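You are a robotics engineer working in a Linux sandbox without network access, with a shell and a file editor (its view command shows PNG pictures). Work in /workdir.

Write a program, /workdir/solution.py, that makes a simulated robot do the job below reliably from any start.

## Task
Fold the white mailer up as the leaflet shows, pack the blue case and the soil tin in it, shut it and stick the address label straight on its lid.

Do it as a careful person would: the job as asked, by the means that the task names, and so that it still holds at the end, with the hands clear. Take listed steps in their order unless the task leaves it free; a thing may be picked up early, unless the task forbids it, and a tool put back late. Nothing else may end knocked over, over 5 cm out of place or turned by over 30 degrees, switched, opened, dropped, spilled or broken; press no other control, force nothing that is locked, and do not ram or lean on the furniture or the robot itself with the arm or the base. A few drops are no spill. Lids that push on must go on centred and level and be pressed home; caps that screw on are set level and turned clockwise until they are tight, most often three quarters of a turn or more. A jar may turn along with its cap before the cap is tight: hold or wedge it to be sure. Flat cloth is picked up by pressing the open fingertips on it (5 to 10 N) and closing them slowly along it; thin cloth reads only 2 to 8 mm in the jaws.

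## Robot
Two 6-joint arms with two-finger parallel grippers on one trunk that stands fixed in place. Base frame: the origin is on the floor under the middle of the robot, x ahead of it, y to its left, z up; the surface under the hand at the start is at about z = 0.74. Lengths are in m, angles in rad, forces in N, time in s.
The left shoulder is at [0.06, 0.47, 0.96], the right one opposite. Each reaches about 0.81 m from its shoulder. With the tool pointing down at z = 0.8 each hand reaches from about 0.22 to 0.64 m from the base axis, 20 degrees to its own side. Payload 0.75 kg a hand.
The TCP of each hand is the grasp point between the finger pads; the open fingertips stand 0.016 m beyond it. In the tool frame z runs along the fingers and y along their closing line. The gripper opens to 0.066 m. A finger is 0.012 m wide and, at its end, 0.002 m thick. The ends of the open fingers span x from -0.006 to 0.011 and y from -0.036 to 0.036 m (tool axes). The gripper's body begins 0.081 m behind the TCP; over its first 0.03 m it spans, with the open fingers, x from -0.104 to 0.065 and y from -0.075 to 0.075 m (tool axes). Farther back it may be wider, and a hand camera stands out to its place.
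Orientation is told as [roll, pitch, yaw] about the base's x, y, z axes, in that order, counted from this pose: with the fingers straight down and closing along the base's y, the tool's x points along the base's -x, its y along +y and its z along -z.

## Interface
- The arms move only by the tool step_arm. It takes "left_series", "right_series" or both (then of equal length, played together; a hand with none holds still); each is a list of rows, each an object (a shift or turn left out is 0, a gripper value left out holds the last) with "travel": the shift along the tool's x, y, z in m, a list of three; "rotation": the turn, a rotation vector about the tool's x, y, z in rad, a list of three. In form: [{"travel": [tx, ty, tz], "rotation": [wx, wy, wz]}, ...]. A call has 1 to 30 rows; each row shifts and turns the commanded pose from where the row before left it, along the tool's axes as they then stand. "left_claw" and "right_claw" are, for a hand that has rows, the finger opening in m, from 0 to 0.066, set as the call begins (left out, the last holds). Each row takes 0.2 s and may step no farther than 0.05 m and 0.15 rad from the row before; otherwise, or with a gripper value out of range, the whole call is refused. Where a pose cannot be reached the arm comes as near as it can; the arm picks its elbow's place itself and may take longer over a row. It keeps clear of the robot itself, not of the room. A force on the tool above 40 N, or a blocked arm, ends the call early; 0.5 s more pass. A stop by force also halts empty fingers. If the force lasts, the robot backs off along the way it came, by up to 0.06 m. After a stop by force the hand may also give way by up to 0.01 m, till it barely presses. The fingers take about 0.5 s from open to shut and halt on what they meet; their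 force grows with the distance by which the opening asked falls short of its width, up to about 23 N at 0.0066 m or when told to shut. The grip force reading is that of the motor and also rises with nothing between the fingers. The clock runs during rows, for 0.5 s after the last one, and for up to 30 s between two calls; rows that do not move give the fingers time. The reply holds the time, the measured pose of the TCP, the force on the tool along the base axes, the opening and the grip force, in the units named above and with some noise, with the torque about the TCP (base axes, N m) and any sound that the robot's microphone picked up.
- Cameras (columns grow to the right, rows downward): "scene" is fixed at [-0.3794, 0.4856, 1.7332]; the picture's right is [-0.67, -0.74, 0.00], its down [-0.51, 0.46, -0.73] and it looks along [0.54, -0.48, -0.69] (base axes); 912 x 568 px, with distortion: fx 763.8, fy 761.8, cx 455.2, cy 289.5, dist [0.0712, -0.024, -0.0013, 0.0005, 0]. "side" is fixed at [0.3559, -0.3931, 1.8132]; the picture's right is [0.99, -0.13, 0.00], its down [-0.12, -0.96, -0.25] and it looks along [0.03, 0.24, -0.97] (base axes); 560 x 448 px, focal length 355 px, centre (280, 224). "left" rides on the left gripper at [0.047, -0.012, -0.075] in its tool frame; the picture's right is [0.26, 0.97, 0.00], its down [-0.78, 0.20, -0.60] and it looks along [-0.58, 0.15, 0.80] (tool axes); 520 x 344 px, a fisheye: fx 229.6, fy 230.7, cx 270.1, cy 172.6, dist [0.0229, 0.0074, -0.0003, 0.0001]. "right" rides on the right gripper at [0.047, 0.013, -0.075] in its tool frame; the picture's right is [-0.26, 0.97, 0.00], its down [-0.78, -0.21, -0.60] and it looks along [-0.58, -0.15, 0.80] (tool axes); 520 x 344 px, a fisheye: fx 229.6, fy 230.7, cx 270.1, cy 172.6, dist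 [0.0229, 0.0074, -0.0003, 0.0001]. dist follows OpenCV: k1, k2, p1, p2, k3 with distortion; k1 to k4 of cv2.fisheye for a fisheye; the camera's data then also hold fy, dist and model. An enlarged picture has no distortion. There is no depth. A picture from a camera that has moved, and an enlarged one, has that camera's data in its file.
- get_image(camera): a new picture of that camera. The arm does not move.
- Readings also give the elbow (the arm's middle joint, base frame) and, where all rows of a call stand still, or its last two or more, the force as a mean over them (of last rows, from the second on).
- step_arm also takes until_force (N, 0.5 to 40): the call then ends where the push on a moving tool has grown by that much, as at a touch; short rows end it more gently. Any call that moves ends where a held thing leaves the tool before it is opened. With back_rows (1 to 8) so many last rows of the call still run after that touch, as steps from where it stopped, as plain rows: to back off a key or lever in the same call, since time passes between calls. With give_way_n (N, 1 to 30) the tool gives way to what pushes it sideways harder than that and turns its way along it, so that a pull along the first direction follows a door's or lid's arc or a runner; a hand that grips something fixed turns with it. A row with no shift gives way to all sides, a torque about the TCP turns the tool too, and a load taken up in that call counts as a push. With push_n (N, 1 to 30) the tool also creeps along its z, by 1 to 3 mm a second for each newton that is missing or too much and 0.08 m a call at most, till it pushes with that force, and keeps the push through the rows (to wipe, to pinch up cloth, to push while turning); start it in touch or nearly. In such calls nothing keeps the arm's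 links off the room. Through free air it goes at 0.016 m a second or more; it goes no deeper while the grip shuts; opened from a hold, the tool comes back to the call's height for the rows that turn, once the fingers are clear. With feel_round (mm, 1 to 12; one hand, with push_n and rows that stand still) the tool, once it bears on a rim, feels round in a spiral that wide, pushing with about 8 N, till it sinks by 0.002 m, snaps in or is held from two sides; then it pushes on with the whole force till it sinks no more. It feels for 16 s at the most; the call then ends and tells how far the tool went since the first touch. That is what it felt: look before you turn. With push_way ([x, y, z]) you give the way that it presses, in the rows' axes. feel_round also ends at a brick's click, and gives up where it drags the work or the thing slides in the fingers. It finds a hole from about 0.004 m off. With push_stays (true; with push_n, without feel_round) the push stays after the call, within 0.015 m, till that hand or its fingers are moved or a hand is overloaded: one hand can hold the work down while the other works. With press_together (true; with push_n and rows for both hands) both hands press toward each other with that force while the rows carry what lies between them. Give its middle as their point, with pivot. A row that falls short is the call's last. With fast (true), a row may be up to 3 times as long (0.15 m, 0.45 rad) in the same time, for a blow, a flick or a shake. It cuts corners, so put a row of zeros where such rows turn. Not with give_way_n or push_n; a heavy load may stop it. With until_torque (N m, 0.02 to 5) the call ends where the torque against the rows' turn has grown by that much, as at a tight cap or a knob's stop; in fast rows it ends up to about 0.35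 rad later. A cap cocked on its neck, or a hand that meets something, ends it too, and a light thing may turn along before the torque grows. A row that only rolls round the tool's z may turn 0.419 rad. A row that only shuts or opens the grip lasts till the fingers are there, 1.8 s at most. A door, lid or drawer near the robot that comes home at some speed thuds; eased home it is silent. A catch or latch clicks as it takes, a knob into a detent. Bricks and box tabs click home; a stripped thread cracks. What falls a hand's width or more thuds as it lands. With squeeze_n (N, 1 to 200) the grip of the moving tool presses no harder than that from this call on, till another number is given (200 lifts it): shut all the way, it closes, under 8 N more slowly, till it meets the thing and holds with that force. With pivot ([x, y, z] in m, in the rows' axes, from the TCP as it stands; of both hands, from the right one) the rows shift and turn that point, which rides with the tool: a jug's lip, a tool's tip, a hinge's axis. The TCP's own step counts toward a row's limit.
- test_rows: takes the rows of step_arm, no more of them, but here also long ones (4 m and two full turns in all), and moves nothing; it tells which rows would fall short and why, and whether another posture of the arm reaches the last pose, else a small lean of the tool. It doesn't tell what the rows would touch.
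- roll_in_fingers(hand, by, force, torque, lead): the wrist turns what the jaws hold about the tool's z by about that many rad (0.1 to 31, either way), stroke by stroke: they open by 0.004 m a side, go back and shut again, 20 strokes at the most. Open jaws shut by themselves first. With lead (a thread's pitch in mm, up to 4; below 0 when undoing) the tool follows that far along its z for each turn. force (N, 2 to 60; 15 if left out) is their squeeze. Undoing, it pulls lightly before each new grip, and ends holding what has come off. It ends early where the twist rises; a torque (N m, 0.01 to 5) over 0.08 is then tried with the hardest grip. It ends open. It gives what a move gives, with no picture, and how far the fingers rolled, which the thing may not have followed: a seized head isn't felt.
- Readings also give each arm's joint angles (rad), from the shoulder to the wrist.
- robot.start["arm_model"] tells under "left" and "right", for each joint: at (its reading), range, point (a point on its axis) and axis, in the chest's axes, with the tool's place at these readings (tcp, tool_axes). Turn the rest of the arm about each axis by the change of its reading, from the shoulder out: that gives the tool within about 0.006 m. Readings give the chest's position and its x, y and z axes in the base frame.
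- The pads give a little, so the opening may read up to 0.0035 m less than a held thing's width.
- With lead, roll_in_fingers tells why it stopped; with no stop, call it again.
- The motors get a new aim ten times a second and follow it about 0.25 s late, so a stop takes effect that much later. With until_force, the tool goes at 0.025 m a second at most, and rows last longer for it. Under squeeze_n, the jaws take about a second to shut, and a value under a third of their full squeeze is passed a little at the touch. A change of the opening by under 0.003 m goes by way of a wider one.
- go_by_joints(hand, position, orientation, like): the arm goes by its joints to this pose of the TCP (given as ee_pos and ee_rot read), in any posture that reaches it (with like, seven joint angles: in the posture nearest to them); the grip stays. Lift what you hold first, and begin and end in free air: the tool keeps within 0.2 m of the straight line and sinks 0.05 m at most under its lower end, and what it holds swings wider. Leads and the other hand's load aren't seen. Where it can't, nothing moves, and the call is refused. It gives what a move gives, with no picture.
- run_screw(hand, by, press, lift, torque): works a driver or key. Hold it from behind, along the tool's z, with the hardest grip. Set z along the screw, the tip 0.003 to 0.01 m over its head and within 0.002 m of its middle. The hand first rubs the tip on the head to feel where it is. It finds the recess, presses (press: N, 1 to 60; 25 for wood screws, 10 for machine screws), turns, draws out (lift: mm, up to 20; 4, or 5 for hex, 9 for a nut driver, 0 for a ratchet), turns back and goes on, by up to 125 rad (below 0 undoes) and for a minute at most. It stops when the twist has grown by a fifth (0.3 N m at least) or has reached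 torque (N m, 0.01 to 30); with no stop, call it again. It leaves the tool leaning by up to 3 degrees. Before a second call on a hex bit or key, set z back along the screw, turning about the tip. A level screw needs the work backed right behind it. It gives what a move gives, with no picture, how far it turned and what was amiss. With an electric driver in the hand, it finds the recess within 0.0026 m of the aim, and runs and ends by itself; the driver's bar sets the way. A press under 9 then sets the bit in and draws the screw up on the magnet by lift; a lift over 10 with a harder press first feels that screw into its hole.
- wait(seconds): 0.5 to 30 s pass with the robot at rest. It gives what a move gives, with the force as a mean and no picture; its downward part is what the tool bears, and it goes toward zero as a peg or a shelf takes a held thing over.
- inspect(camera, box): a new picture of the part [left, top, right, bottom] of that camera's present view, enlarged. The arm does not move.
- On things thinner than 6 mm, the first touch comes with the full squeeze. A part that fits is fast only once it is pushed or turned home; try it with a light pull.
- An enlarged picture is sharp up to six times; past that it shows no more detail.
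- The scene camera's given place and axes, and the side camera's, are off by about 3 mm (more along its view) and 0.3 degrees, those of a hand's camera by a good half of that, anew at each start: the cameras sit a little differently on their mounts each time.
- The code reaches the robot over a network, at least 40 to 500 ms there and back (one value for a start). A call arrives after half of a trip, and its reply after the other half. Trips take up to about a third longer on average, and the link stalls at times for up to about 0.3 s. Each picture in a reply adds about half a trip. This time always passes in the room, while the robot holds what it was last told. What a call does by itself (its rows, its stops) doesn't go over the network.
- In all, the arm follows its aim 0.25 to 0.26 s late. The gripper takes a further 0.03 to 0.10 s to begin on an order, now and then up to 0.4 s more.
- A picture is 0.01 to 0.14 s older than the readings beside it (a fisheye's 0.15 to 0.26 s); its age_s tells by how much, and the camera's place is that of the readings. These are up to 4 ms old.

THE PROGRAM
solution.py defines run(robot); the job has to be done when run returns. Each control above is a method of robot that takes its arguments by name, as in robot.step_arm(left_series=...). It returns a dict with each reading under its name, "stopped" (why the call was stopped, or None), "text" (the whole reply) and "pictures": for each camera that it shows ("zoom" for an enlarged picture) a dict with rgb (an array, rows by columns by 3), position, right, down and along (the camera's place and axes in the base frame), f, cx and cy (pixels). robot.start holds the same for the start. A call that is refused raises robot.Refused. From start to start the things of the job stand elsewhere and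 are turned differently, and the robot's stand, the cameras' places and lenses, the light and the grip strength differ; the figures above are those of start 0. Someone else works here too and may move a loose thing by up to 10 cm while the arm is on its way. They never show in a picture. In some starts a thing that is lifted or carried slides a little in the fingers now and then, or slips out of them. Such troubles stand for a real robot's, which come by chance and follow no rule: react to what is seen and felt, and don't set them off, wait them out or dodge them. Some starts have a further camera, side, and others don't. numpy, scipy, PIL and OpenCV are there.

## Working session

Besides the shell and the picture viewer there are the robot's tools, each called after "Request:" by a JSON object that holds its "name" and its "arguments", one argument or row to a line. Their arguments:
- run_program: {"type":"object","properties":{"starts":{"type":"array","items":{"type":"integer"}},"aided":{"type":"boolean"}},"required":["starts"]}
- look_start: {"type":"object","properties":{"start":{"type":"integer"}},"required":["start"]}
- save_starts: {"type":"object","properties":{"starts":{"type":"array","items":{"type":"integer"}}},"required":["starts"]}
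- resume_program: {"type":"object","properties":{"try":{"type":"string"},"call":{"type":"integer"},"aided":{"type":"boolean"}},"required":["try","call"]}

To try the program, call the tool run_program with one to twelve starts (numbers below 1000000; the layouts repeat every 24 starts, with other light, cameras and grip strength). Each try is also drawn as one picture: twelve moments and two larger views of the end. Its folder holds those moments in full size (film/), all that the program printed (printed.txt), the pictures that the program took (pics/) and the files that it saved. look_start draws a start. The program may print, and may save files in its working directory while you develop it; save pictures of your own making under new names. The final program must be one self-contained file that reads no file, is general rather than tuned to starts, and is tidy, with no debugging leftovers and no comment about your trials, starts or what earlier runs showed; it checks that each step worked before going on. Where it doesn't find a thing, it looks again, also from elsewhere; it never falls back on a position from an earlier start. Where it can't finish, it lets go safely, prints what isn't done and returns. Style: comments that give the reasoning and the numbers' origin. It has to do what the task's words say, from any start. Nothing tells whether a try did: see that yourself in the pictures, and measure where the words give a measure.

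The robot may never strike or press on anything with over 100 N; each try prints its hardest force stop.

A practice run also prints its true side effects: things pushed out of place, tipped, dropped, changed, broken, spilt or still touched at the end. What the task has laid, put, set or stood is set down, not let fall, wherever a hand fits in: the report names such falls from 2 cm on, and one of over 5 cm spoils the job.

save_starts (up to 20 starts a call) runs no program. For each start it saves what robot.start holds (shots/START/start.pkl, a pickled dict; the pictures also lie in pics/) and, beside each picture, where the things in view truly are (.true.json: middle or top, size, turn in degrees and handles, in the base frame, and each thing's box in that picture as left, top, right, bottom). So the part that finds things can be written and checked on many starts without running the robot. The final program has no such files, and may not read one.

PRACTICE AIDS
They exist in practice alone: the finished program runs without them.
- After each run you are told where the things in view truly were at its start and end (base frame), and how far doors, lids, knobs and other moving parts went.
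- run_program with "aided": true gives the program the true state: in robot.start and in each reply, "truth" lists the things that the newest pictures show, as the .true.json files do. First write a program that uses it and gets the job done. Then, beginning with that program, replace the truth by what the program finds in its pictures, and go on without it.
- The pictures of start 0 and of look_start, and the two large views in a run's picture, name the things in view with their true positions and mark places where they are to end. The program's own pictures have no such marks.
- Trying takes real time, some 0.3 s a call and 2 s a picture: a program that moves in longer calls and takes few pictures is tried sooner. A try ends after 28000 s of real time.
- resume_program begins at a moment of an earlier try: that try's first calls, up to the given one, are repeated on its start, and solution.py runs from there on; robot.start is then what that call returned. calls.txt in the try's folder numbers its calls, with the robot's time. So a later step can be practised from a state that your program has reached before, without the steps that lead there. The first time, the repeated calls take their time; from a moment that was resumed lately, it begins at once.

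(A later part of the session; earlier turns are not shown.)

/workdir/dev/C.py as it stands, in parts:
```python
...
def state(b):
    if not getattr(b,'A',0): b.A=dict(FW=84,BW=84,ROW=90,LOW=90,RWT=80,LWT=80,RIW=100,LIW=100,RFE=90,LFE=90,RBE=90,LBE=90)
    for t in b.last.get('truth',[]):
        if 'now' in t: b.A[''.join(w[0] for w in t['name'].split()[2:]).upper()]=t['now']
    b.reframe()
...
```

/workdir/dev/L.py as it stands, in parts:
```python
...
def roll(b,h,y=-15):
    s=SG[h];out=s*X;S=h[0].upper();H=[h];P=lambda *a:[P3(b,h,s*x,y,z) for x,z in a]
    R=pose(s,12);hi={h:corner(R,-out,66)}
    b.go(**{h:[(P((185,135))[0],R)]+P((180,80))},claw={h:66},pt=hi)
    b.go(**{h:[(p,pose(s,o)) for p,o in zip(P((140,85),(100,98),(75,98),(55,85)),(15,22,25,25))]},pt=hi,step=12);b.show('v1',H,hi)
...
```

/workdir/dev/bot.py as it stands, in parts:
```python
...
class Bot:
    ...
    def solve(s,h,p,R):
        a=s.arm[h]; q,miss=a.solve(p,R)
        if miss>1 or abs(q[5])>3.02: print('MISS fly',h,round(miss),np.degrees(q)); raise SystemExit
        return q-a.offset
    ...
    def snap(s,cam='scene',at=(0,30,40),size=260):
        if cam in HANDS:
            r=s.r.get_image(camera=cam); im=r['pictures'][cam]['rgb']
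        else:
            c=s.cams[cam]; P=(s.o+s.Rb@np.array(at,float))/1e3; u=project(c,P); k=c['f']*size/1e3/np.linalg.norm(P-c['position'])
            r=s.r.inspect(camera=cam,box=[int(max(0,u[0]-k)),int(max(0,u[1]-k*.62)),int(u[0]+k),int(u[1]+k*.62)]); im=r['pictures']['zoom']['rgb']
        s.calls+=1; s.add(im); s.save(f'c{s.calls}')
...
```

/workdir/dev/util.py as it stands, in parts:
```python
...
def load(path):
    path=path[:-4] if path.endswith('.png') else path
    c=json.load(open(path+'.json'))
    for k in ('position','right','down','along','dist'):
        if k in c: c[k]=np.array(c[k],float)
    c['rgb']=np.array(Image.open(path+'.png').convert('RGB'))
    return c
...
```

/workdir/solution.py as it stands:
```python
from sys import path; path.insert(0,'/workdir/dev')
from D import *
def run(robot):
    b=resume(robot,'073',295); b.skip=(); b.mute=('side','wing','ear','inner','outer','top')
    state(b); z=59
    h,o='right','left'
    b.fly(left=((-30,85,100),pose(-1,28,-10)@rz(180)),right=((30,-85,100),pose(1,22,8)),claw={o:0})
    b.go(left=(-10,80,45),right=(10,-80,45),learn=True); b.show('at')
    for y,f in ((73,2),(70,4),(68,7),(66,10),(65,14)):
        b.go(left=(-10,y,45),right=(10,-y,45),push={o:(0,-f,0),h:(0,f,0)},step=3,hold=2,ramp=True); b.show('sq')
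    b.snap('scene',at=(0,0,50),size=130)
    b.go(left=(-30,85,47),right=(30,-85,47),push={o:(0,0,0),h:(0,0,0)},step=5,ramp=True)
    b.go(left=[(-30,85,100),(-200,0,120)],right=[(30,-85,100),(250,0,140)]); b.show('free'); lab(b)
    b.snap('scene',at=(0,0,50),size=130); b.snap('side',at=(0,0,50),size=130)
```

View /tmp/a.png

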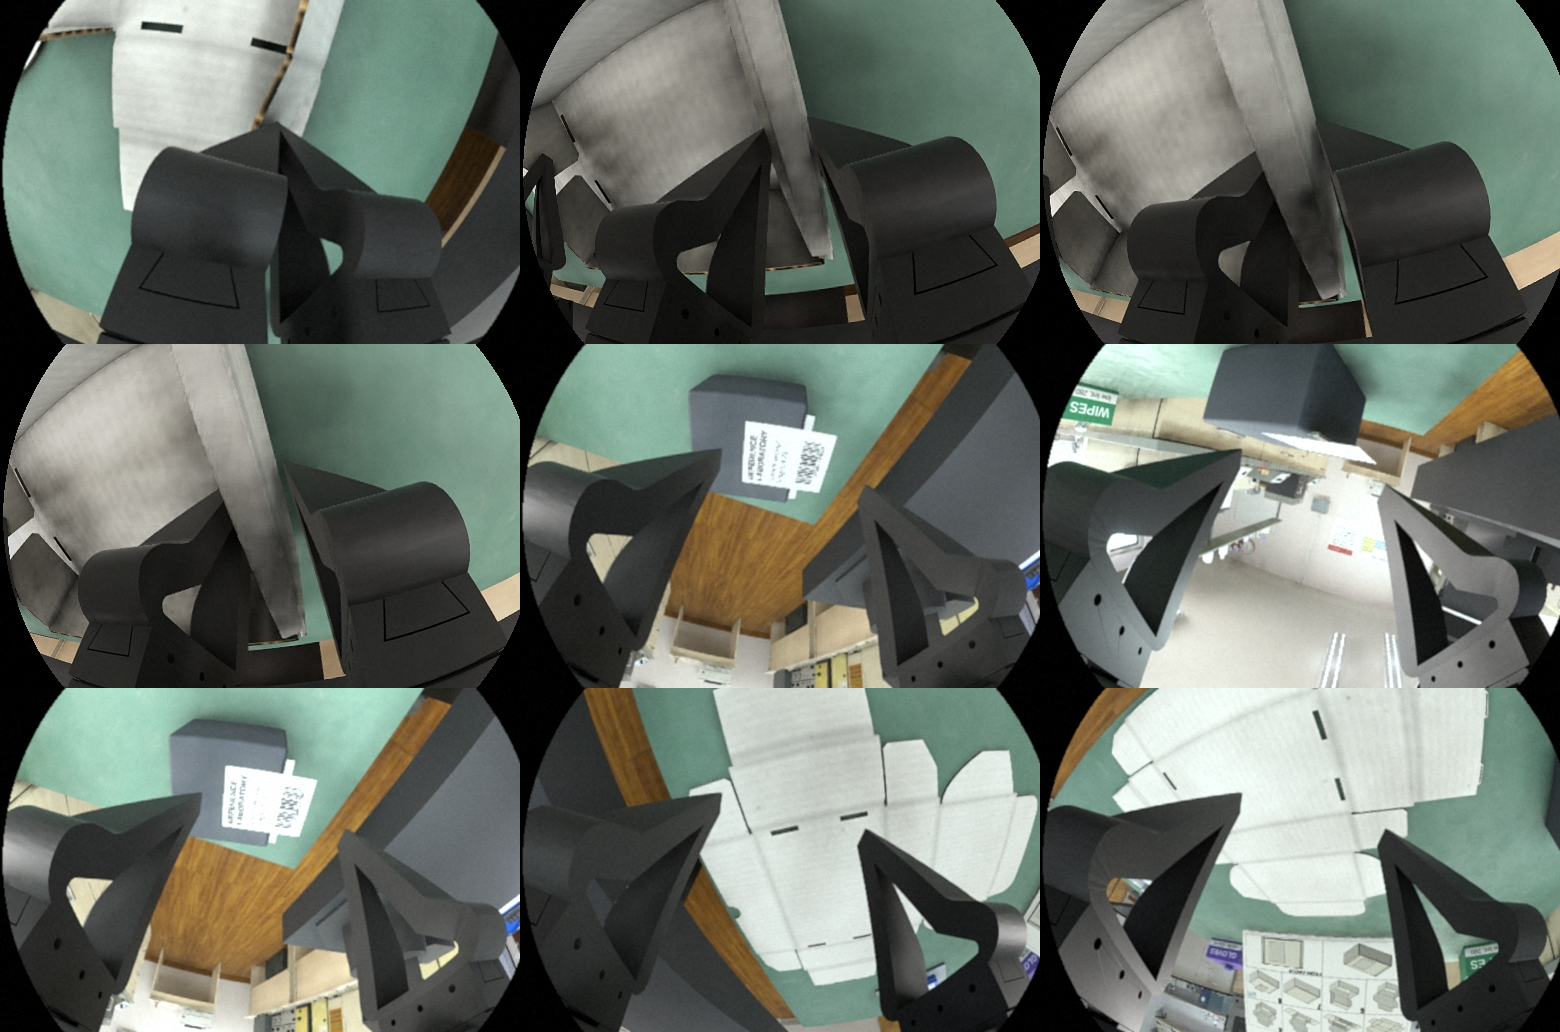

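```bash
mkdir -p /workdir/src && cd /workdir/src && cat > p1_geometry.py <<'E'
"""Fold the white mailer, pack the blue case and the soil tin, shut it and stick the label on.

Card springs back to about 0.55 of the angle it was folded to, so each flap is first prised off
the table and folded well past its place. The rolled side walls then lock the tray, the things go
in, the lid is creased and steered shut, and the label is laid on and wiped down. The cameras
measure the mailer before and after each step, and a step that did not take is done again.

Lengths are in mm, angles in degrees (joints in rad), forces in N. The room frame is the base
frame with z counted from the table top. The mailer's frame lies in the middle of its floor, with
X along its length and Y toward its lid. A side is +1 for right and -1 for left, both for the
hands and for the mailer's two ends.
"""
import copy
import itertools
import re
from collections import namedtuple

import cv2
import numpy as np
from scipy.ndimage import map_coordinates
from scipy.spatial import cKDTree
from scipy.spatial.transform import Rotation

X, Y, Z = np.eye(3)
ZERO = np.zeros(3)
TABLE = 740.0 * Z       # the table top in the base frame, from the task
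SIDES = (1, -1)


class Setback(Exception):
    """A step went wrong in a way that another try may mend."""


class Stuck(Exception):
    """The job cannot go on."""


# ---------------------------------------------------------------------------------------------
# Geometry
# ---------------------------------------------------------------------------------------------

def unit(v):
    return v / np.linalg.norm(v, axis=-1, keepdims=True)


def wrap(angle, period=360):
    return (angle + period / 2) % period - period / 2


def turn(axis, angle):
    """Rotation matrices about a unit axis, for one angle or an array of them."""
    a = np.radians(angle)[..., None, None]
    K = np.array([[0, -axis[2], axis[1]], [axis[2], 0, -axis[0]], [-axis[1], axis[0], 0]])
    return np.eye(3) + np.sin(a) * K + (1 - np.cos(a)) * (K @ K)


def rotvec(R):
    return Rotation.from_matrix(R).as_rotvec()


def rotation(w):
    return Rotation.from_rotvec(w).as_matrix()


def polar(u, v, angle):
    """The direction that lies `angle` from u toward v."""
    return u * np.cos(np.radians(angle)) + v * np.sin(np.radians(angle))


def sweep(first, last, step):
    """Even values after `first` up to `last`, no more than `step` apart."""
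    return np.linspace(first, last, max(1, int(np.ceil(abs(last - first) / step))) + 1)[1:]


def grid(*axes):
    return np.stack(np.meshgrid(*axes, indexing="ij"), -1).reshape(-1, len(axes))


class Pose:
    """A place with axes, or an array of them. Calling it maps points out of its frame."""

    def __init__(self, p=ZERO, R=np.eye(3)):
        self.p, self.R = np.asarray(p, float), np.asarray(R, float)

    def __call__(self, points):
        points = np.asarray(points, float)
        return points @ np.swapaxes(self.R, -1, -2) + (self.p[..., None, :] if points.ndim > 1 else self.p)

    def __matmul__(self, other):
        return Pose(self.p + (self.R @ other.p[..., None])[..., 0], self.R @ other.R)

    def __add__(self, shift):
        return Pose(self.p + shift, self.R)

    def __getitem__(self, index):
        return Pose(self.p[index], self.R[index])

    def inverse(self):
        return Pose(R=np.swapaxes(self.R, -1, -2)) @ Pose(-self.p)

    def back(self, distance):
        """Drawn back along its own z, which for a hand is along the fingers."""
        return self + -distance * self.R[..., 2]

    def line(self, other, step, swing):
        """Poses on the straight way to `other`, at most `step` mm and `swing` degrees apart."""
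        shift, w = other.p - self.p, rotvec(self.R.T @ other.R)
        parts = sweep(0, 1, 1 / max(np.linalg.norm(shift) / step, np.degrees(np.linalg.norm(w)) / swing, 1))
        return [Pose(self.p + u * shift, self.R @ rotation(u * w)) for u in parts]


def stack(poses):
    return Pose([a.p for a in poses], [a.R for a in poses])


def flat(x, y, yaw):
    """Frames that lie on the table."""
    return Pose(np.stack([x, y, np.zeros_like(x)], -1), turn(Z, yaw))


def about(point, axis, angle):
    R = turn(axis, angle)
    return Pose(point - R @ point, R)


def twist(point, axis):
    """Velocity at the origin and spin of a unit turn about an axis through a point."""
    return np.concatenate([np.cross(point, axis), axis], -1)


def tool(fingers, closing, bulk):
    """Tool axes from the fingers' direction, their closing line and the side of the bulky mount."""
    z = unit(np.asarray(fingers, float))
    y = unit(closing - z * (z @ closing))
    x = np.cross(y, z)
    return np.c_[x, y, z] if x @ bulk < 0 else np.c_[-x, -y, z]


E
cat > p2_arm.py <<'E'
# ---------------------------------------------------------------------------------------------
# Arms. A hand's pose has the tool's axes and lies in the middle between the fingertips.
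# ---------------------------------------------------------------------------------------------

TIP = np.array([2.5, 0.0, 16.0])        # that middle, from the TCP (the task's finger figures)
DOWN = np.diag([-1.0, 1.0, -1.0])       # tool axes at roll = pitch = yaw = 0
# Links, from arm_model. With all joints at zero the arm points straight up.
UPPER_ARM, FOREARM, WRIST = np.array([59.5, 0.0, 300.0]), 300.0, 199.8
JOINT_AXES = (Z, Y, Y, Z, Y, Z)
# The ranges of arm_model, less room for the reading errors, a stretched elbow and a straight wrist.
JOINT_LOW = np.radians([-168, -98, 22, -168, 10, -169])
JOINT_HIGH = np.radians([168, 66, 172, 168, 121, 169])
STIFFNESS = 1e3 * np.array([80, 200, 190, 20, 100, 50])     # N mm per rad, from the sag under load


def block(x, y, z):
    """Points on the faces of a box, about 10 mm apart."""
    points = grid(*[np.linspace(a, b, 2 + int((b - a) / 11)) for a, b in (x, y, z)])
    return points[((points == points.min(0)) | (points == points.max(0))).any(1)]


# The gripper behind its fingers, measured in the pictures: rail, plate, camera, mount and motor.
GRIPPER = np.vstack([block((-20, 25), (-76, 76), (-99, -73)), block((-35, 32), (-50, 50), (-104, -97)),
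                     block((45, 66), (-22, 22), (-94, -71)), block((-110, -35), (-26, 26), (-137, -94)),
                     block((-35, 20), (-22, 22), (-215, -99))]) - TIP
# One finger of the shut gripper: a wedge that grows from 12 x 2 mm to 57 x 26 mm.
FINGER = np.array([(x * min(6 + 0.34 * d, 28.5), y, -d) for d in range(0, 90, 6) for x in (-1, -0.5, 0, 0.5, 1)
                   for y in (0.08 * d, min(2 + 0.47 * d, 26))])


def gripper_points(gap):
    return np.vstack([(FINGER + gap / 2 * Y) * (1, s, 1) for s in SIDES] + [GRIPPER])


def fingertip(place, R, toward, gap):
    """The pose that puts the lowest corner of one fingertip, that toward a direction, at a place."""
    corner = (-6 * np.clip(R[2, 0] / 0.1, -1, 1), np.sign(R[:, 1] @ toward) * (gap / 2 + 1), 0)
    return Pose(place - R @ corner, R)


Move = namedtuple("Move", "hand poses claw push")


class Hand:
    """One arm: its kinematics, the errors of its readings and what it was last told."""

    def __init__(self, start, side):
        self.side, self.name = side, "right" if side > 0 else "left"
        shoulder = np.add(start["arm_model"][self.name]["point"][1], start["chest position"])
        self.shoulder = 1e3 * shoulder - TABLE
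        self.offset = np.zeros(6)       # true joints less read ones; the hand's camera finds them
        # Friction and weight keep each joint short of its aim. That lag is learnt on the way, as
        # weights of the terms of lag_terms(), beginning with what is usual for these arms.
        self.lag = 1e-3 * np.array([[0, 6, 0], [0, 11, 0], [0, 10, 0], [0, 4, 0], [0, 3, 0], [0, 4, 0]], float)
        self.lag_doubt = np.array([np.diag([4e-3, 4e-3, 1e-2]) ** 2] * 6)
        self.read(start)
        self.rest()
        self.claw = self.gap

    def to(self, *poses, claw=None, push=None):
        """A move through poses, with a new opening and a new force to press with, if given."""
        return Move(self, poses, claw, push)

    def read(self, reply):
        tcp = Pose(1e3 * np.array(reply[self.name + "_ee_pos"]) - TABLE,
                   Rotation.from_euler("xyz", reply[self.name + "_ee_rot"]).as_matrix() @ DOWN)
        self.told = tcp @ Pose(TIP)
        self.q = self.joints(self.told)         # steadier than the joint readings
        self.gap = 1e3 * reply[self.name + "_finger_gap"]

    def rest(self):
        """After a stop the robot aims at where the hand is."""
        self.aim, self.goal = self.told, self.pose()
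        self.way, self.push = np.zeros(6), ZERO

    def pose(self):
        return self.chain(self.q + self.offset)[0]

    def chain(self, q):
        """The hand's pose and the joints' twists, for one set of joints or an array of them."""
        frame, twists = Pose(self.shoulder), []
        links = (ZERO, UPPER_ARM, FOREARM * Z, ZERO, ZERO, WRIST * Z + TIP)
        for axis, angle, link in zip(JOINT_AXES, np.moveaxis(np.degrees(q), -1, 0), links):
            frame = frame @ Pose(R=turn(axis, angle))
            twists.append(twist(frame.p, frame.R @ axis))
            frame = frame @ Pose(link)
        return frame, np.stack(twists, -2)

    def joints(self, pose):
        """Joints for poses, with the elbow up and the wrist bent down."""
        w = pose(-TIP - WRIST * Z) - self.shoulder
        upper, crook = np.linalg.norm(UPPER_ARM), np.arctan2(UPPER_ARM[0], UPPER_ARM[2])
        d = np.clip(np.linalg.norm(w, axis=-1), 10, upper + FOREARM - 1e-3)
        heading, pitch = np.arctan2(w[..., 1], w[..., 0]), np.arctan2(np.hypot(w[..., 0], w[..., 1]), w[..., 2])
        lift = pitch - np.arccos((upper ** 2 + d * d - FOREARM ** 2) / (2 * upper * d)) - crook
        slope = pitch + np.arccos((FOREARM ** 2 + d * d - upper ** 2) / (2 * FOREARM * d))
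        M = turn(Y, -np.degrees(slope)) @ turn(Z, -np.degrees(heading)) @ pose.R
        return np.stack([heading, lift, slope - lift, np.arctan2(M[..., 1, 2], M[..., 0, 2]),
                         np.arccos(np.clip(M[..., 2, 2], -1, 1)), np.arctan2(M[..., 2, 1], -M[..., 2, 0])], -1)

    def leeway(self, pose):
        """Degrees to the nearest joint limit; below zero a pose is out of reach."""
        q = self.joints(pose)
        return np.degrees(np.minimum(q - JOINT_LOW, JOINT_HIGH - q).min(-1))

    def torques(self, q, point, force):
        """What the joints bear for a force at a point of the hand, in N mm."""
        pose, twists = self.chain(q)
        return twists @ np.r_[force, np.cross(pose(point), force)]

    def lag_terms(self, q):
        """For each joint: a constant, the way it last moved, and the lever of the hand's weight."""
        return np.c_[np.ones(6), self.way, self.torques(q, -110 * Z, Z) / 400]

    def aims(self, path, pushes):
        """What to command so that the soft joints follow a path and press with given forces."""
        at, aims = self.q + self.offset, []
        self.run = np.zeros(6)          # how far each joint has gone one way
        for q, push in zip(path, pushes):
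            moves = np.abs(q - at) > 7e-4
            way = np.where(moves, np.sign(q - at), self.way)
            self.run = np.where(way == self.way, self.run, 0) + moves * np.abs(q - at)
            self.way, at = way, np.where(moves, q, at)
            lead = (self.lag * self.lag_terms(q)).sum(1) + self.torques(q, ZERO, push) / STIFFNESS
            aims.append(self.chain(q - self.offset + lead)[0])
        return aims

    def learn(self):
        """Kalman update of the lag after a move through free air."""
        lags, terms = self.joints(self.aim) - self.q, self.lag_terms(self.q + self.offset)
        for j in np.flatnonzero(self.run > 5e-3):
            P = self.lag_doubt[j] + np.diag([1e-6, 1e-7, 0])
            gain = P @ terms[j] / (terms[j] @ P @ terms[j] + 1e-6)
            self.lag[j] += gain * (lags[j] - terms[j] @ self.lag[j])
            self.lag_doubt[j] = P - np.outer(gain, terms[j] @ P)


E
cat > p3_shapes.py <<'E'
# ---------------------------------------------------------------------------------------------
# Models of the things, measured in enlarged pictures
# ---------------------------------------------------------------------------------------------

CARD = 3.0      # the card's thickness; the creases lie half way through it
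Panel = namedtuple("Panel", "parent hinge axis outline")


def mirrored(half):
    return half + [(-x, y) for x, y in reversed(half)]


def mailer_panels():
    """The flat blank. A crease's angle counts from flat, and grows as its panel folds inward."""
    panels = {
        "floor": Panel(None, None, None, mirrored([(93, -59), (93, 59)])),
        "front": Panel("floor", (0, -59), -X, mirrored([(0, -108), (11, -117.3), (90, -117.3), (90, -59)])),
        "back": Panel("floor", (0, 59), X, mirrored([(90, 59), (90, 117)])),
        "lid": Panel("back", (0, 117), X, mirrored([(82.5, 117), (82.5, 231.5)])),
        "tuck": Panel("lid", (0, 231.5), X, mirrored([(78.5, 231.5), (78.5, 262.5), (76.8, 271), (72, 278),
                                                     (65, 282.8), (56.5, 284.5)])),
    }
    ear = [(90, 62), (146.3, 66), (146.3, 99.3), (121, 113.5), (90, 115.3)]
    inner = [(158, 57), (216, 53.8), (216, 43), (219.5, 41), (219.5, 21), (216, 19)]
    for s in SIDES:
        for name, parent, x, outline in (
                ("front ear", "front", 90, [(x, -y) for x, y in ear]),
                ("back ear", "back", 90, ear),
                ("wing", "lid", 82.5, [(82.5, 120), (92, 122), (99, 126), (107, 132), (114, 140), (121, 149),
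                                       (132.5, 168.5), (132.5, 208.5), (82.5, 225.5)]),
                ("outer", "floor", 93, [(93, -60.8), (151, -60.8), (151, 60.8), (93, 60.8)]),
                ("rim", ("outer", s), 151, [(151, -58), (158, -57), (158, 57), (151, 58)]),
                ("inner", ("rim", s), 158, inner + [(x, -y) for x, y in reversed(inner)])):
            panels[name, s] = Panel(parent, (s * x, 0), -s * Y, [(s * x, y) for x, y in outline])
    return panels


def rectangle(width, length):
    return mirrored([(width / 2, -length / 2), (width / 2, length / 2)])


class Shape:
    """Flat panels joined by creases. Its state holds its place, its turn and each crease's angle."""

    def __init__(self, panels, thickness=0.0, **state):
        self.panels, self.thickness = panels, thickness
        self.names = list(panels)
        self.state = dict.fromkeys(["x", "y", "z", "roll", "pitch", "yaw"] + self.names[1:], 0.0)
        self.state.update(state)
        creases = {name: (np.array([*p.hinge, 0]), p.axis) for name, p in panels.items() if p.parent}
        rim, face, self.hulls = [], [], []
        for i, (name, panel) in enumerate(panels.items()):
            corners = np.c_[panel.outline, np.zeros(len(panel.outline))]
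            if np.cross(corners, np.roll(corners, -1, 0))[:, 2].sum() < 0:
                corners = corners[::-1]
            joints = [creases[n] for n in creases if name in (n, panels[n].parent)]
            for a, b in zip(corners, np.roll(corners, -1, 0)):
                cut = not any(np.abs(np.cross([a - c, b - c], axis)).max() < 0.1 for c, axis in joints)
                count = int(round(np.linalg.norm(b - a) / 7))
                rim += [(i, cut, *(a + (b - a) * (k + 0.5) / count), *np.cross(unit(b - a), Z)) for k in range(count)]
            hull = cv2.convexHull(corners[:, :2].astype(np.float32))[:, 0]
            normals = unit((np.roll(hull, -1, 0) - hull)[:, ::-1] * (1, -1))
            self.hulls.append((normals.T, (normals * hull).sum(1)))
            inside = grid(*[np.arange(a + 3, b, 6) for a, b in zip(hull.min(0), hull.max(0))])
            face += [(i, x, y, 0) for x, y in inside[self.covers(i, inside, -2)]]
        self.rim, self.face = np.array(rim), np.array(face)

    def __getitem__(self, key):
        return self.state[key]

    def but(self, changes):
        """A copy with other values in its state."""
        other = copy.copy(self)
        other.state = {**self.state, **changes}
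        return other

    def frame(self):
        return flat(self["x"], self["y"], self["yaw"])

    def covers(self, index, points, margin=0.0):
        normals, distances = self.hulls[index]
        return (points[:, :2] @ normals < distances + margin).all(1)

    def folds(self):
        """Each panel's frame within the shape's own."""
        frames = {None: Pose()}
        for name, panel in self.panels.items():
            hinge = about(np.array([*panel.hinge, self.thickness / 2]), panel.axis, self[name]) if panel.parent else Pose()
            frames[name] = frames[panel.parent] @ hinge
        return frames

    def frames(self):
        """The panels' frames in the room."""
        body = self.frame() @ Pose(self["z"] * Z, turn(X, self["roll"]) @ turn(Y, self["pitch"]))
        folds = self.folds()
        return body @ stack([folds[name] for name in self.names])

    def points(self):
        """Points all over the panels, in the room."""
        both = np.vstack([self.face, self.rim[:, [0, 2, 3, 4]]])
        return (self.frames()[both[:, 0].astype(int)] @ Pose(both[:, 1:] + self.thickness / 2 * Z)).p

    def carried_by(self, crease):
        """Which panels move with a crease."""
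        moved = {crease}
        for name, panel in self.panels.items():
            if panel.parent in moved:
                moved.add(name)
        return np.array([name in moved for name in self.names])

    def twists(self, key, frames):
        """How each panel moves per mm or degree of one value of the state."""
        moved = np.ones(len(self.names))
        if key in ("x", "y", "z"):
            return np.outer(moved, np.eye(6)["xyz".index(key)])
        if key in self.panels:
            frame, panel = frames[self.names.index(key)], self.panels[key]
            point, axis, moved = frame((*panel.hinge, self.thickness / 2)), frame.R @ panel.axis, self.carried_by(key)
        else:
            point, axis = frames.p[0], frames.R[0][:, ("roll", "pitch", "yaw").index(key)]
        return np.outer(moved, np.radians(twist(point, axis)))

    def hits(self, frames, eye, points):
        """For each panel, how far behind each point the line of sight meets it (inf for never)."""
        depth = np.full((len(self.names), len(points)), np.inf)
        distance = np.linalg.norm(points - eye, axis=1)
        inward = frames.inverse()
        for i, (origin, local) in enumerate(zip(inward(eye), inward(points))):
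            t = (self.thickness / 2 - origin[2]) / (local[:, 2] - origin[2] + 1e-9)
            met = (t > 0) & self.covers(i, origin + t[:, None] * (local - origin), 1.0)
            depth[i, met] = ((t - 1) * distance)[met]
        return depth

    def edges(self, frames, eye, panels=None):
        """Points of the outline that should show from `eye`.

        Returns their panels, their places, the outward direction square to the line of sight,
        and whether they stand against the background rather than against more card.
        """
        rim = self.rim if panels is None else self.rim[panels[self.rim[:, 0].astype(int)]]
        index, cut = rim[:, 0].astype(int), rim[:, 1] > 0
        at = frames[index] @ Pose(rim[:, 2:5] + self.thickness / 2 * Z)
        outward, normal, sight = (at.R @ rim[:, 5:, None])[..., 0], at.R[..., 2], unit(at.p - eye)
        facing = -(normal * sight).sum(1)
        across = unit(np.cross(np.cross(normal, outward), sight))
        across *= np.sign((across * outward).sum(1))[:, None]
        # A cut edge shows where the near face ends, a crease where its rounded back does.
        points = at.p + self.thickness / 2 * np.where(cut[:, None], np.sign(facing)[:, None] * normal, across)
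        inside, beyond = np.split(self.hits(frames, eye, np.r_[points - 2 * across, points + 4 * across]), 2, axis=1)
        inside[index, np.arange(len(index))] = beyond[index, np.arange(len(index))] = np.inf
        free = np.isinf(beyond.min(0))
        brown = cut & ((outward * sight).sum(1) < -0.35) & (beyond.min(0) > -2)
        shows = (inside.min(0) > -1) & (np.abs(facing) > 0.2) & (free | brown)
        return index[shows], points[shows], across[shows], free[shows]


E
cat > p4_vision.py <<'E'
# ---------------------------------------------------------------------------------------------
# Vision: the models' outlines are fitted to the edges in the pictures
# ---------------------------------------------------------------------------------------------

# Spreads (mm along, and rad about, a camera's axes). The mounts' are those that the task gives.
FIXED_MOUNT = np.r_[3, 3, 6, np.radians([0.3, 0.3, 0.3])]
HAND_MOUNT = np.r_[1.7, 1.7, 2.5, np.radians([0.2, 0.2, 0.2])]
FIXED_SHAKE = np.r_[1.0, 1.0, 1.0, np.radians([0.01, 0.01, 0.05])]      # left over in one picture
HAND_SHAKE = np.r_[0.5, 0.5, 0.5, np.radians([0.15, 0.15, 0.15])]
JOINT_SPREAD = np.radians([1.5, 1.5, 1.5, 3, 3, 3])


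class Camera:
    def __init__(self, hand=None):
        self.hand = hand
        self.error = np.zeros(6)        # of its mount


class View:
    """One picture, with its lens and its place."""

    def __init__(self, picture, camera):
        self.camera, self.shake = camera, np.zeros(6)
        self.lens = {key: picture.get(key) for key in ("f", "fy", "cx", "cy", "dist", "model")}
        self.told = Pose(1e3 * np.array(picture["position"]) - TABLE,
                         np.c_[picture["right"], picture["down"], picture["along"]])
        if camera.hand:
            self.q, self.told = camera.hand.q, camera.hand.told.inverse() @ self.told
        self.rgb = np.asarray(picture["rgb"])
        r, g, b = np.moveaxis(cv2.GaussianBlur(self.rgb.astype(np.float32), (0, 0), 0.7), -1, 0)
        # Shade changes a colour's level but hardly its ratios. The table's green stands about 0.3
        # above the mean of red and blue, card about 0; r + b - g sets the two furthest apart.
        self.green = np.clip(((g - (r + b) / 2) / ((r + g + b) / 3 + 10) - 0.06) / 0.08, 0, 1) * (g > r)
        self.white = r + b - g
        self.blue = b - r

    def pose(self):
        hand, error = self.camera.hand, self.camera.error + self.shake
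        mount = self.told @ Pose(error[:3], rotation(error[3:]))
        return hand.chain(self.q + hand.offset)[0] @ mount if hand else mount

    def pixels(self, points):
        x, y, z = np.moveaxis(self.pose().inverse()(points), -1, 0)
        lens = self.lens
        if lens["model"] == "fisheye":
            r = np.hypot(x, y) + 1e-9
            angle = np.arctan2(r, z)
            scale = angle * np.polyval(np.r_[lens["dist"][::-1], 1], angle ** 2) / r
            u, v = np.where(angle < 1.1, x * scale, 1e3), y * scale     # black beyond 1.1 rad
        else:
            u, v = x / np.maximum(z, 1), y / np.maximum(z, 1)
            if lens["dist"] is not None:
                k1, k2, p1, p2, k3 = lens["dist"]
                r2 = np.minimum(u * u + v * v, 1)
                scale = np.polyval([k3, k2, k1, 1], r2)
                u, v = (u * scale + 2 * p1 * u * v + p2 * (r2 + 2 * u * u),
                        v * scale + 2 * p2 * u * v + p1 * (r2 + 2 * v * v))
        return np.stack([lens["f"] * u + lens["cx"], (lens["fy"] or lens["f"]) * v + lens["cy"]], -1)

    def sample(self, points, *layers):
        """Each layer's values at points of the room; nan outside the picture."""
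        where = np.moveaxis(self.pixels(points)[..., ::-1], -1, 0)
        return [map_coordinates(layer, where, order=1, cval=np.nan) for layer in layers]


Match = namedtuple("Match", "panel points across offset found open")


def card_edges(view, points, across, reach):
    """Looks for the end of something white within `reach` of each point, along `across`.

    Returns the offsets of the edges, which were found, and which points the robot doesn't hide.
    """
    pixel = np.median(np.linalg.norm(points - view.pose().p, axis=1)) / view.lens["f"]
    step = np.clip(0.6 * pixel, 0.5, 2)
    n, far = int(np.ceil(reach / step)), int(np.ceil(4.5 / step)) + 2
    offsets = np.arange(-n - far, n + far + 1) * step
    white, green = view.sample(points[:, None] + offsets[:, None] * across[:, None], view.white, view.green)

    def shifted(layer, k):
        return layer[:, far + k:far + k + 2 * n + 1]

    inner, drop = shifted(white, -2), shifted(white, -2) - shifted(white, 2)
    # The arms are the only dark grey things, and the card's own edges never have them behind.
    robot = (white < 0.36 * np.percentile(view.white[::4, ::4], 99)) & (green < 0.5)
    good = (drop > 0.17 * inner + 4) & (shifted(green, -3) < 0.5) & ~shifted(robot, -3) & ~shifted(robot, far)
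    offsets = offsets[far:-far]
    best = np.where(good, drop / (1 + 0.5 * (offsets / reach) ** 2), 0).argmax(1)
    found = good[np.arange(len(best)), best]
    hidden = shifted(robot, -far)[:, n] | shifted(robot, far)[:, n] | np.isnan(drop[:, n])
    return offsets[best], found, found | ~hidden


def match(view, shape, frames, reach, panels=None):
    index, points, across, _ = shape.edges(frames, view.pose().p, panels)
    if len(index) == 0:
        return Match(index, points, across, np.zeros(0), index > 0, index > 0)
    return Match(index, points, across, *shape.finder(view, points, across, reach))


def fit(views, shape, spreads, reaches=(10, 6, 3, 3), prior=None, calibrate=False):
    """Moves the values named in `spreads` until the shape's outline lies on the edges.

    This is robust Gauss-Newton with each value tied to its prior by its spread. To calibrate, the
    cameras' mounts and the arms' joint offsets move as well. Returns the spreads that remain.
    """
    keys, prior = list(spreads), prior or dict(shape.state)
    values = np.array([shape[key] - prior[key] for key in keys])
    unknowns = [(values, [spreads[key] for key in keys])]
    unknowns += [(view.shake, HAND_SHAKE if view.camera.hand else FIXED_SHAKE) for view in views]
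    for camera in dict.fromkeys(view.camera for view in views if calibrate):
        unknowns.append((camera.error, HAND_MOUNT if camera.hand else FIXED_MOUNT))
        if camera.hand:
            unknowns.append((camera.hand.offset, JOINT_SPREAD))
    ends = np.cumsum([len(vector) for vector, _ in unknowns])
    columns = {id(vector): slice(end - len(vector), end) for (vector, _), end in zip(unknowns, ends)}
    tie = np.concatenate([spread for _, spread in unknowns]) ** -2.0
    for reach in reaches:
        frames, rows, offsets = shape.frames(), [], []
        twists = np.array([shape.twists(key, frames) for key in keys])
        for view in views:
            m = match(view, shape, frames, reach)
            lever = np.c_[m.across, np.cross(m.points, m.across)][m.found]
            J, eye, hand = np.zeros((len(lever), len(tie))), view.pose(), view.camera.hand
            J[:, :len(keys)] = np.einsum("kni,ni->nk", twists[:, m.panel[m.found]], lever)
            J[:, columns[id(view.shake)]] = -lever @ np.r_[np.c_[eye.R.T, np.zeros((3, 3))], twist(eye.p, eye.R.T)].T
            if calibrate:
                J[:, columns[id(view.camera.error)]] = J[:, columns[id(view.shake)]]
                if hand:
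                    J[:, columns[id(hand.offset)]] = -lever @ hand.chain(view.q + hand.offset)[1].T
            rows.append(J)
            offsets.append(m.offset[m.found])
        J, offsets = np.vstack(rows), np.concatenate(offsets)
        now, change = np.concatenate([vector for vector, _ in unknowns]), np.zeros(len(tie))
        for scale in reach * np.array([1, 0.6, 0.4, 0.3]):
            # Neighbouring points share their errors, so each counts as good to 1.5 mm only.
            weight = 1 / (1 + ((offsets - J @ change) / scale) ** 2) ** 2 / 1.5 ** 2
            H = J.T @ (J * weight[:, None]) + np.diag(tie)
            change = np.linalg.solve(H, J.T @ (weight * offsets) - tie * now)
        for vector, _ in unknowns:
            vector += change[columns[id(vector)]]
        shape.state.update({key: prior[key] + value for key, value in zip(keys, values)})
    return dict(zip(keys, np.sqrt(np.diag(np.linalg.inv(H)))))


def agreement(views, shape, panels=None, reach=2.5):
    """How many points of the outline lie on edges, and how many are open to view."""
    frames = shape.frames()
    matches = [match(view, shape, frames, reach, panels) for view in views]
    return (sum((m.found / (1 + (m.offset / reach) ** 2)).sum() for m in matches),
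            sum(m.open.sum() for m in matches))


def search(views, shape, xs, ys, yaws):
    """Shifts and turns the shape to where it hides the green table and has green all round it."""
    places = grid(shape["x"] + xs, shape["y"] + ys, shape["yaw"] + yaws)
    moves, scores = flat(*places.T) @ shape.frame().inverse(), np.zeros(len(places))
    frames, step = shape.frames(), xs[1] - xs[0]
    for view in views:
        _, points, across, free = shape.edges(frames, view.pose().p)
        if free.sum() < 10:
            continue
        keep = np.flatnonzero(free)[::1 + free.sum() // 70]
        pixel = np.linalg.norm(frames.p[0] - view.pose().p) / view.lens["f"]
        green = cv2.GaussianBlur(view.green, (0, 0), 0.4 * step / pixel)
        for sign, weight in ((1, 1.0), (-1, -1.5)):
            probes = (points + sign * 0.7 * step * across)[keep]
            scores += weight * np.nan_to_num(view.sample(moves(probes), green)[0]).mean(1)
    shape.state.update(zip(("x", "y", "yaw"), places[scores.argmax()]))


E
cat > /workdir/dev/build.py <<'E'
import glob,types,sys
def text(): return ''.join(open(f).read() for f in sorted(glob.glob('/workdir/src/p*.py'))).rstrip()+'\n'
def module():
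    if 'sol' in sys.modules: return sys.modules['sol']
    m=types.ModuleType('sol'); sys.modules['sol']=m; t=text()
    import linecache; linecache.cache['sol.py']=(len(t),None,t.splitlines(True),'sol.py')
    exec(compile(t,'sol.py','exec'),m.__dict__); return m
if __name__=='__main__': open('/workdir/solution.py','w').write(text())
E
cat > /tmp/t1.py <<'E'
import sys,pickle,json,time; sys.path.insert(0,'/workdir/dev')
import build; S=build.module(); globals().update(S.__dict__)
np.set_printoptions(suppress=True,precision=2,linewidth=200)
for k in range(24):
    st=pickle.load(open(f'/workdir/shots/{k}/start.pkl','rb')); T={t['name']:t for t in json.load(open(f'/workdir/shots/{k}/pics/000_scene.true.json'))['things']}
    H={s:Hand(st,s) for s in SIDES}
    e=max(np.abs(h.pose().p-h.told.p).max() for h in H.values()); dq=max(np.abs(np.array(st[h.name+'_joint angles'])[[0,1,3,4,5,6]]*[h.side,1,1,h.side,1,h.side]-h.q).max() for h in H.values())
    V=[View(st['pictures'][c],Camera()) for c in('scene',) if c in st['pictures']]
    m=Shape(mailer_panels(),CARD,x=380); m.finder=card_edges
    t=time.time()
    search(V,m,np.arange(-220,221,20),np.arange(-280,281,20),np.arange(0,360,10))
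    search(V,m,np.arange(-24,25,8),np.arange(-24,25,8),np.arange(-9,10,3))
    t1=time.time(); sp=fit(V,m,dict(x=30,y=30,yaw=10))
    w=T['white mailer']
    print(k,round(e,3),round(dq,4),np.array([m['x']-1e3*w['centre'][0],m['y']-1e3*w['centre'][1],wrap(m['yaw']-w['yaw'])]),np.array(agreement(V,m)),np.array([t1-t,time.time()-t1]),'side' in st['pictures'])
E
cd /workdir; python /tmp/t1.py
```

```text
0 0.0 0.0344 [ 3.69 -1.55 -0.26] [155.98 177.  ] [0.61 0.03] True
1 0.0 0.0022 [-2.32 -0.76  0.57] [157.63 211.  ] [0.43 0.03] True
2 0.0 0.002 [ 3.48  2.52 -0.36] [200.65 216.  ] [0.41 0.03] True
3 0.0 0.0018 [ 8.5   4.69 -0.02] [167.72 177.  ] [0.4  0.02] True
4 0.0 0.0018 [-4.76  7.53  0.22] [239.05 251.  ] [0.37 0.02] True
5 0.0 0.0037 [  42.37 -110.09   43.65] [ 36.79 199.  ] [0.44 0.03] True
6 0.0 0.0097 [-0.69 -5.62  0.86] [177.06 225.  ] [0.35 0.02] True
7 0.0 0.0037 [5.17 1.72 0.25] [206.64 240.  ] [0.3  0.02] True
8 0.0 0.0038 [-1.13 -4.79  0.34] [128.24 192.  ] [0.44 0.03] True
9 0.0 0.0029 [-3.12 -1.12 -0.09] [116.57 182.  ] [0.42 0.03] True
10 0.0 0.0017 [ 0.78 -2.64 -0.12] [193.54 196.  ] [0.31 0.02] True
11 0.0 0.0028 [3.54 1.22 0.21] [183.21 195.  ] [0.32 0.02] True
12 0.0 0.0029 [  78.41 -101.8  -116.14] [ 33.8 180. ] [0.31 0.02] True
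13 0.0 0.0028 [-0.37  3.34  0.03] [206.51 224.  ] [0.33 0.02] True
14 0.0 0.0019 [-4.5   0.52 -0.39] [200.91 216.  ] [0.35 0.02] True
15 0.0 0.0026 [ 6.04 -6.   -0.14] [218.89 242.  ] [0.44 0.03] True
16 0.0 0.002 [ 5.64 -3.14  0.33] [177.08 201.  ] [0.32 0.02] True
17 0.0 0.0033 [1.53 3.   0.53] [186.22 227.  ] [0.31 0.02] True
18 0.0 0.0018 [  0.01   0.29 179.56] [ 95.32 158.  ] [0.33 0.02] True
19 0.0 0.0014 [ 5.14  7.72 -0.74] [157.46 197.  ] [0.42 0.03] True
20 0.0 0.0027 [ 3.66 -3.84  0.14] [189.89 209.  ] [0.37 0.02] True
21 0.0 0.003 [   7.99 -110.    109.25] [ 30.29 186.  ] [0.32 0.03] True
22 0.0 0.0019 [ 2.91 -4.7   0.48] [226.25 237.  ] [0.44 0.03] True
23 0.0 0.0021 [-4.07  5.47  0.52] [197.19 216.  ] [0.46 0.03] True
```

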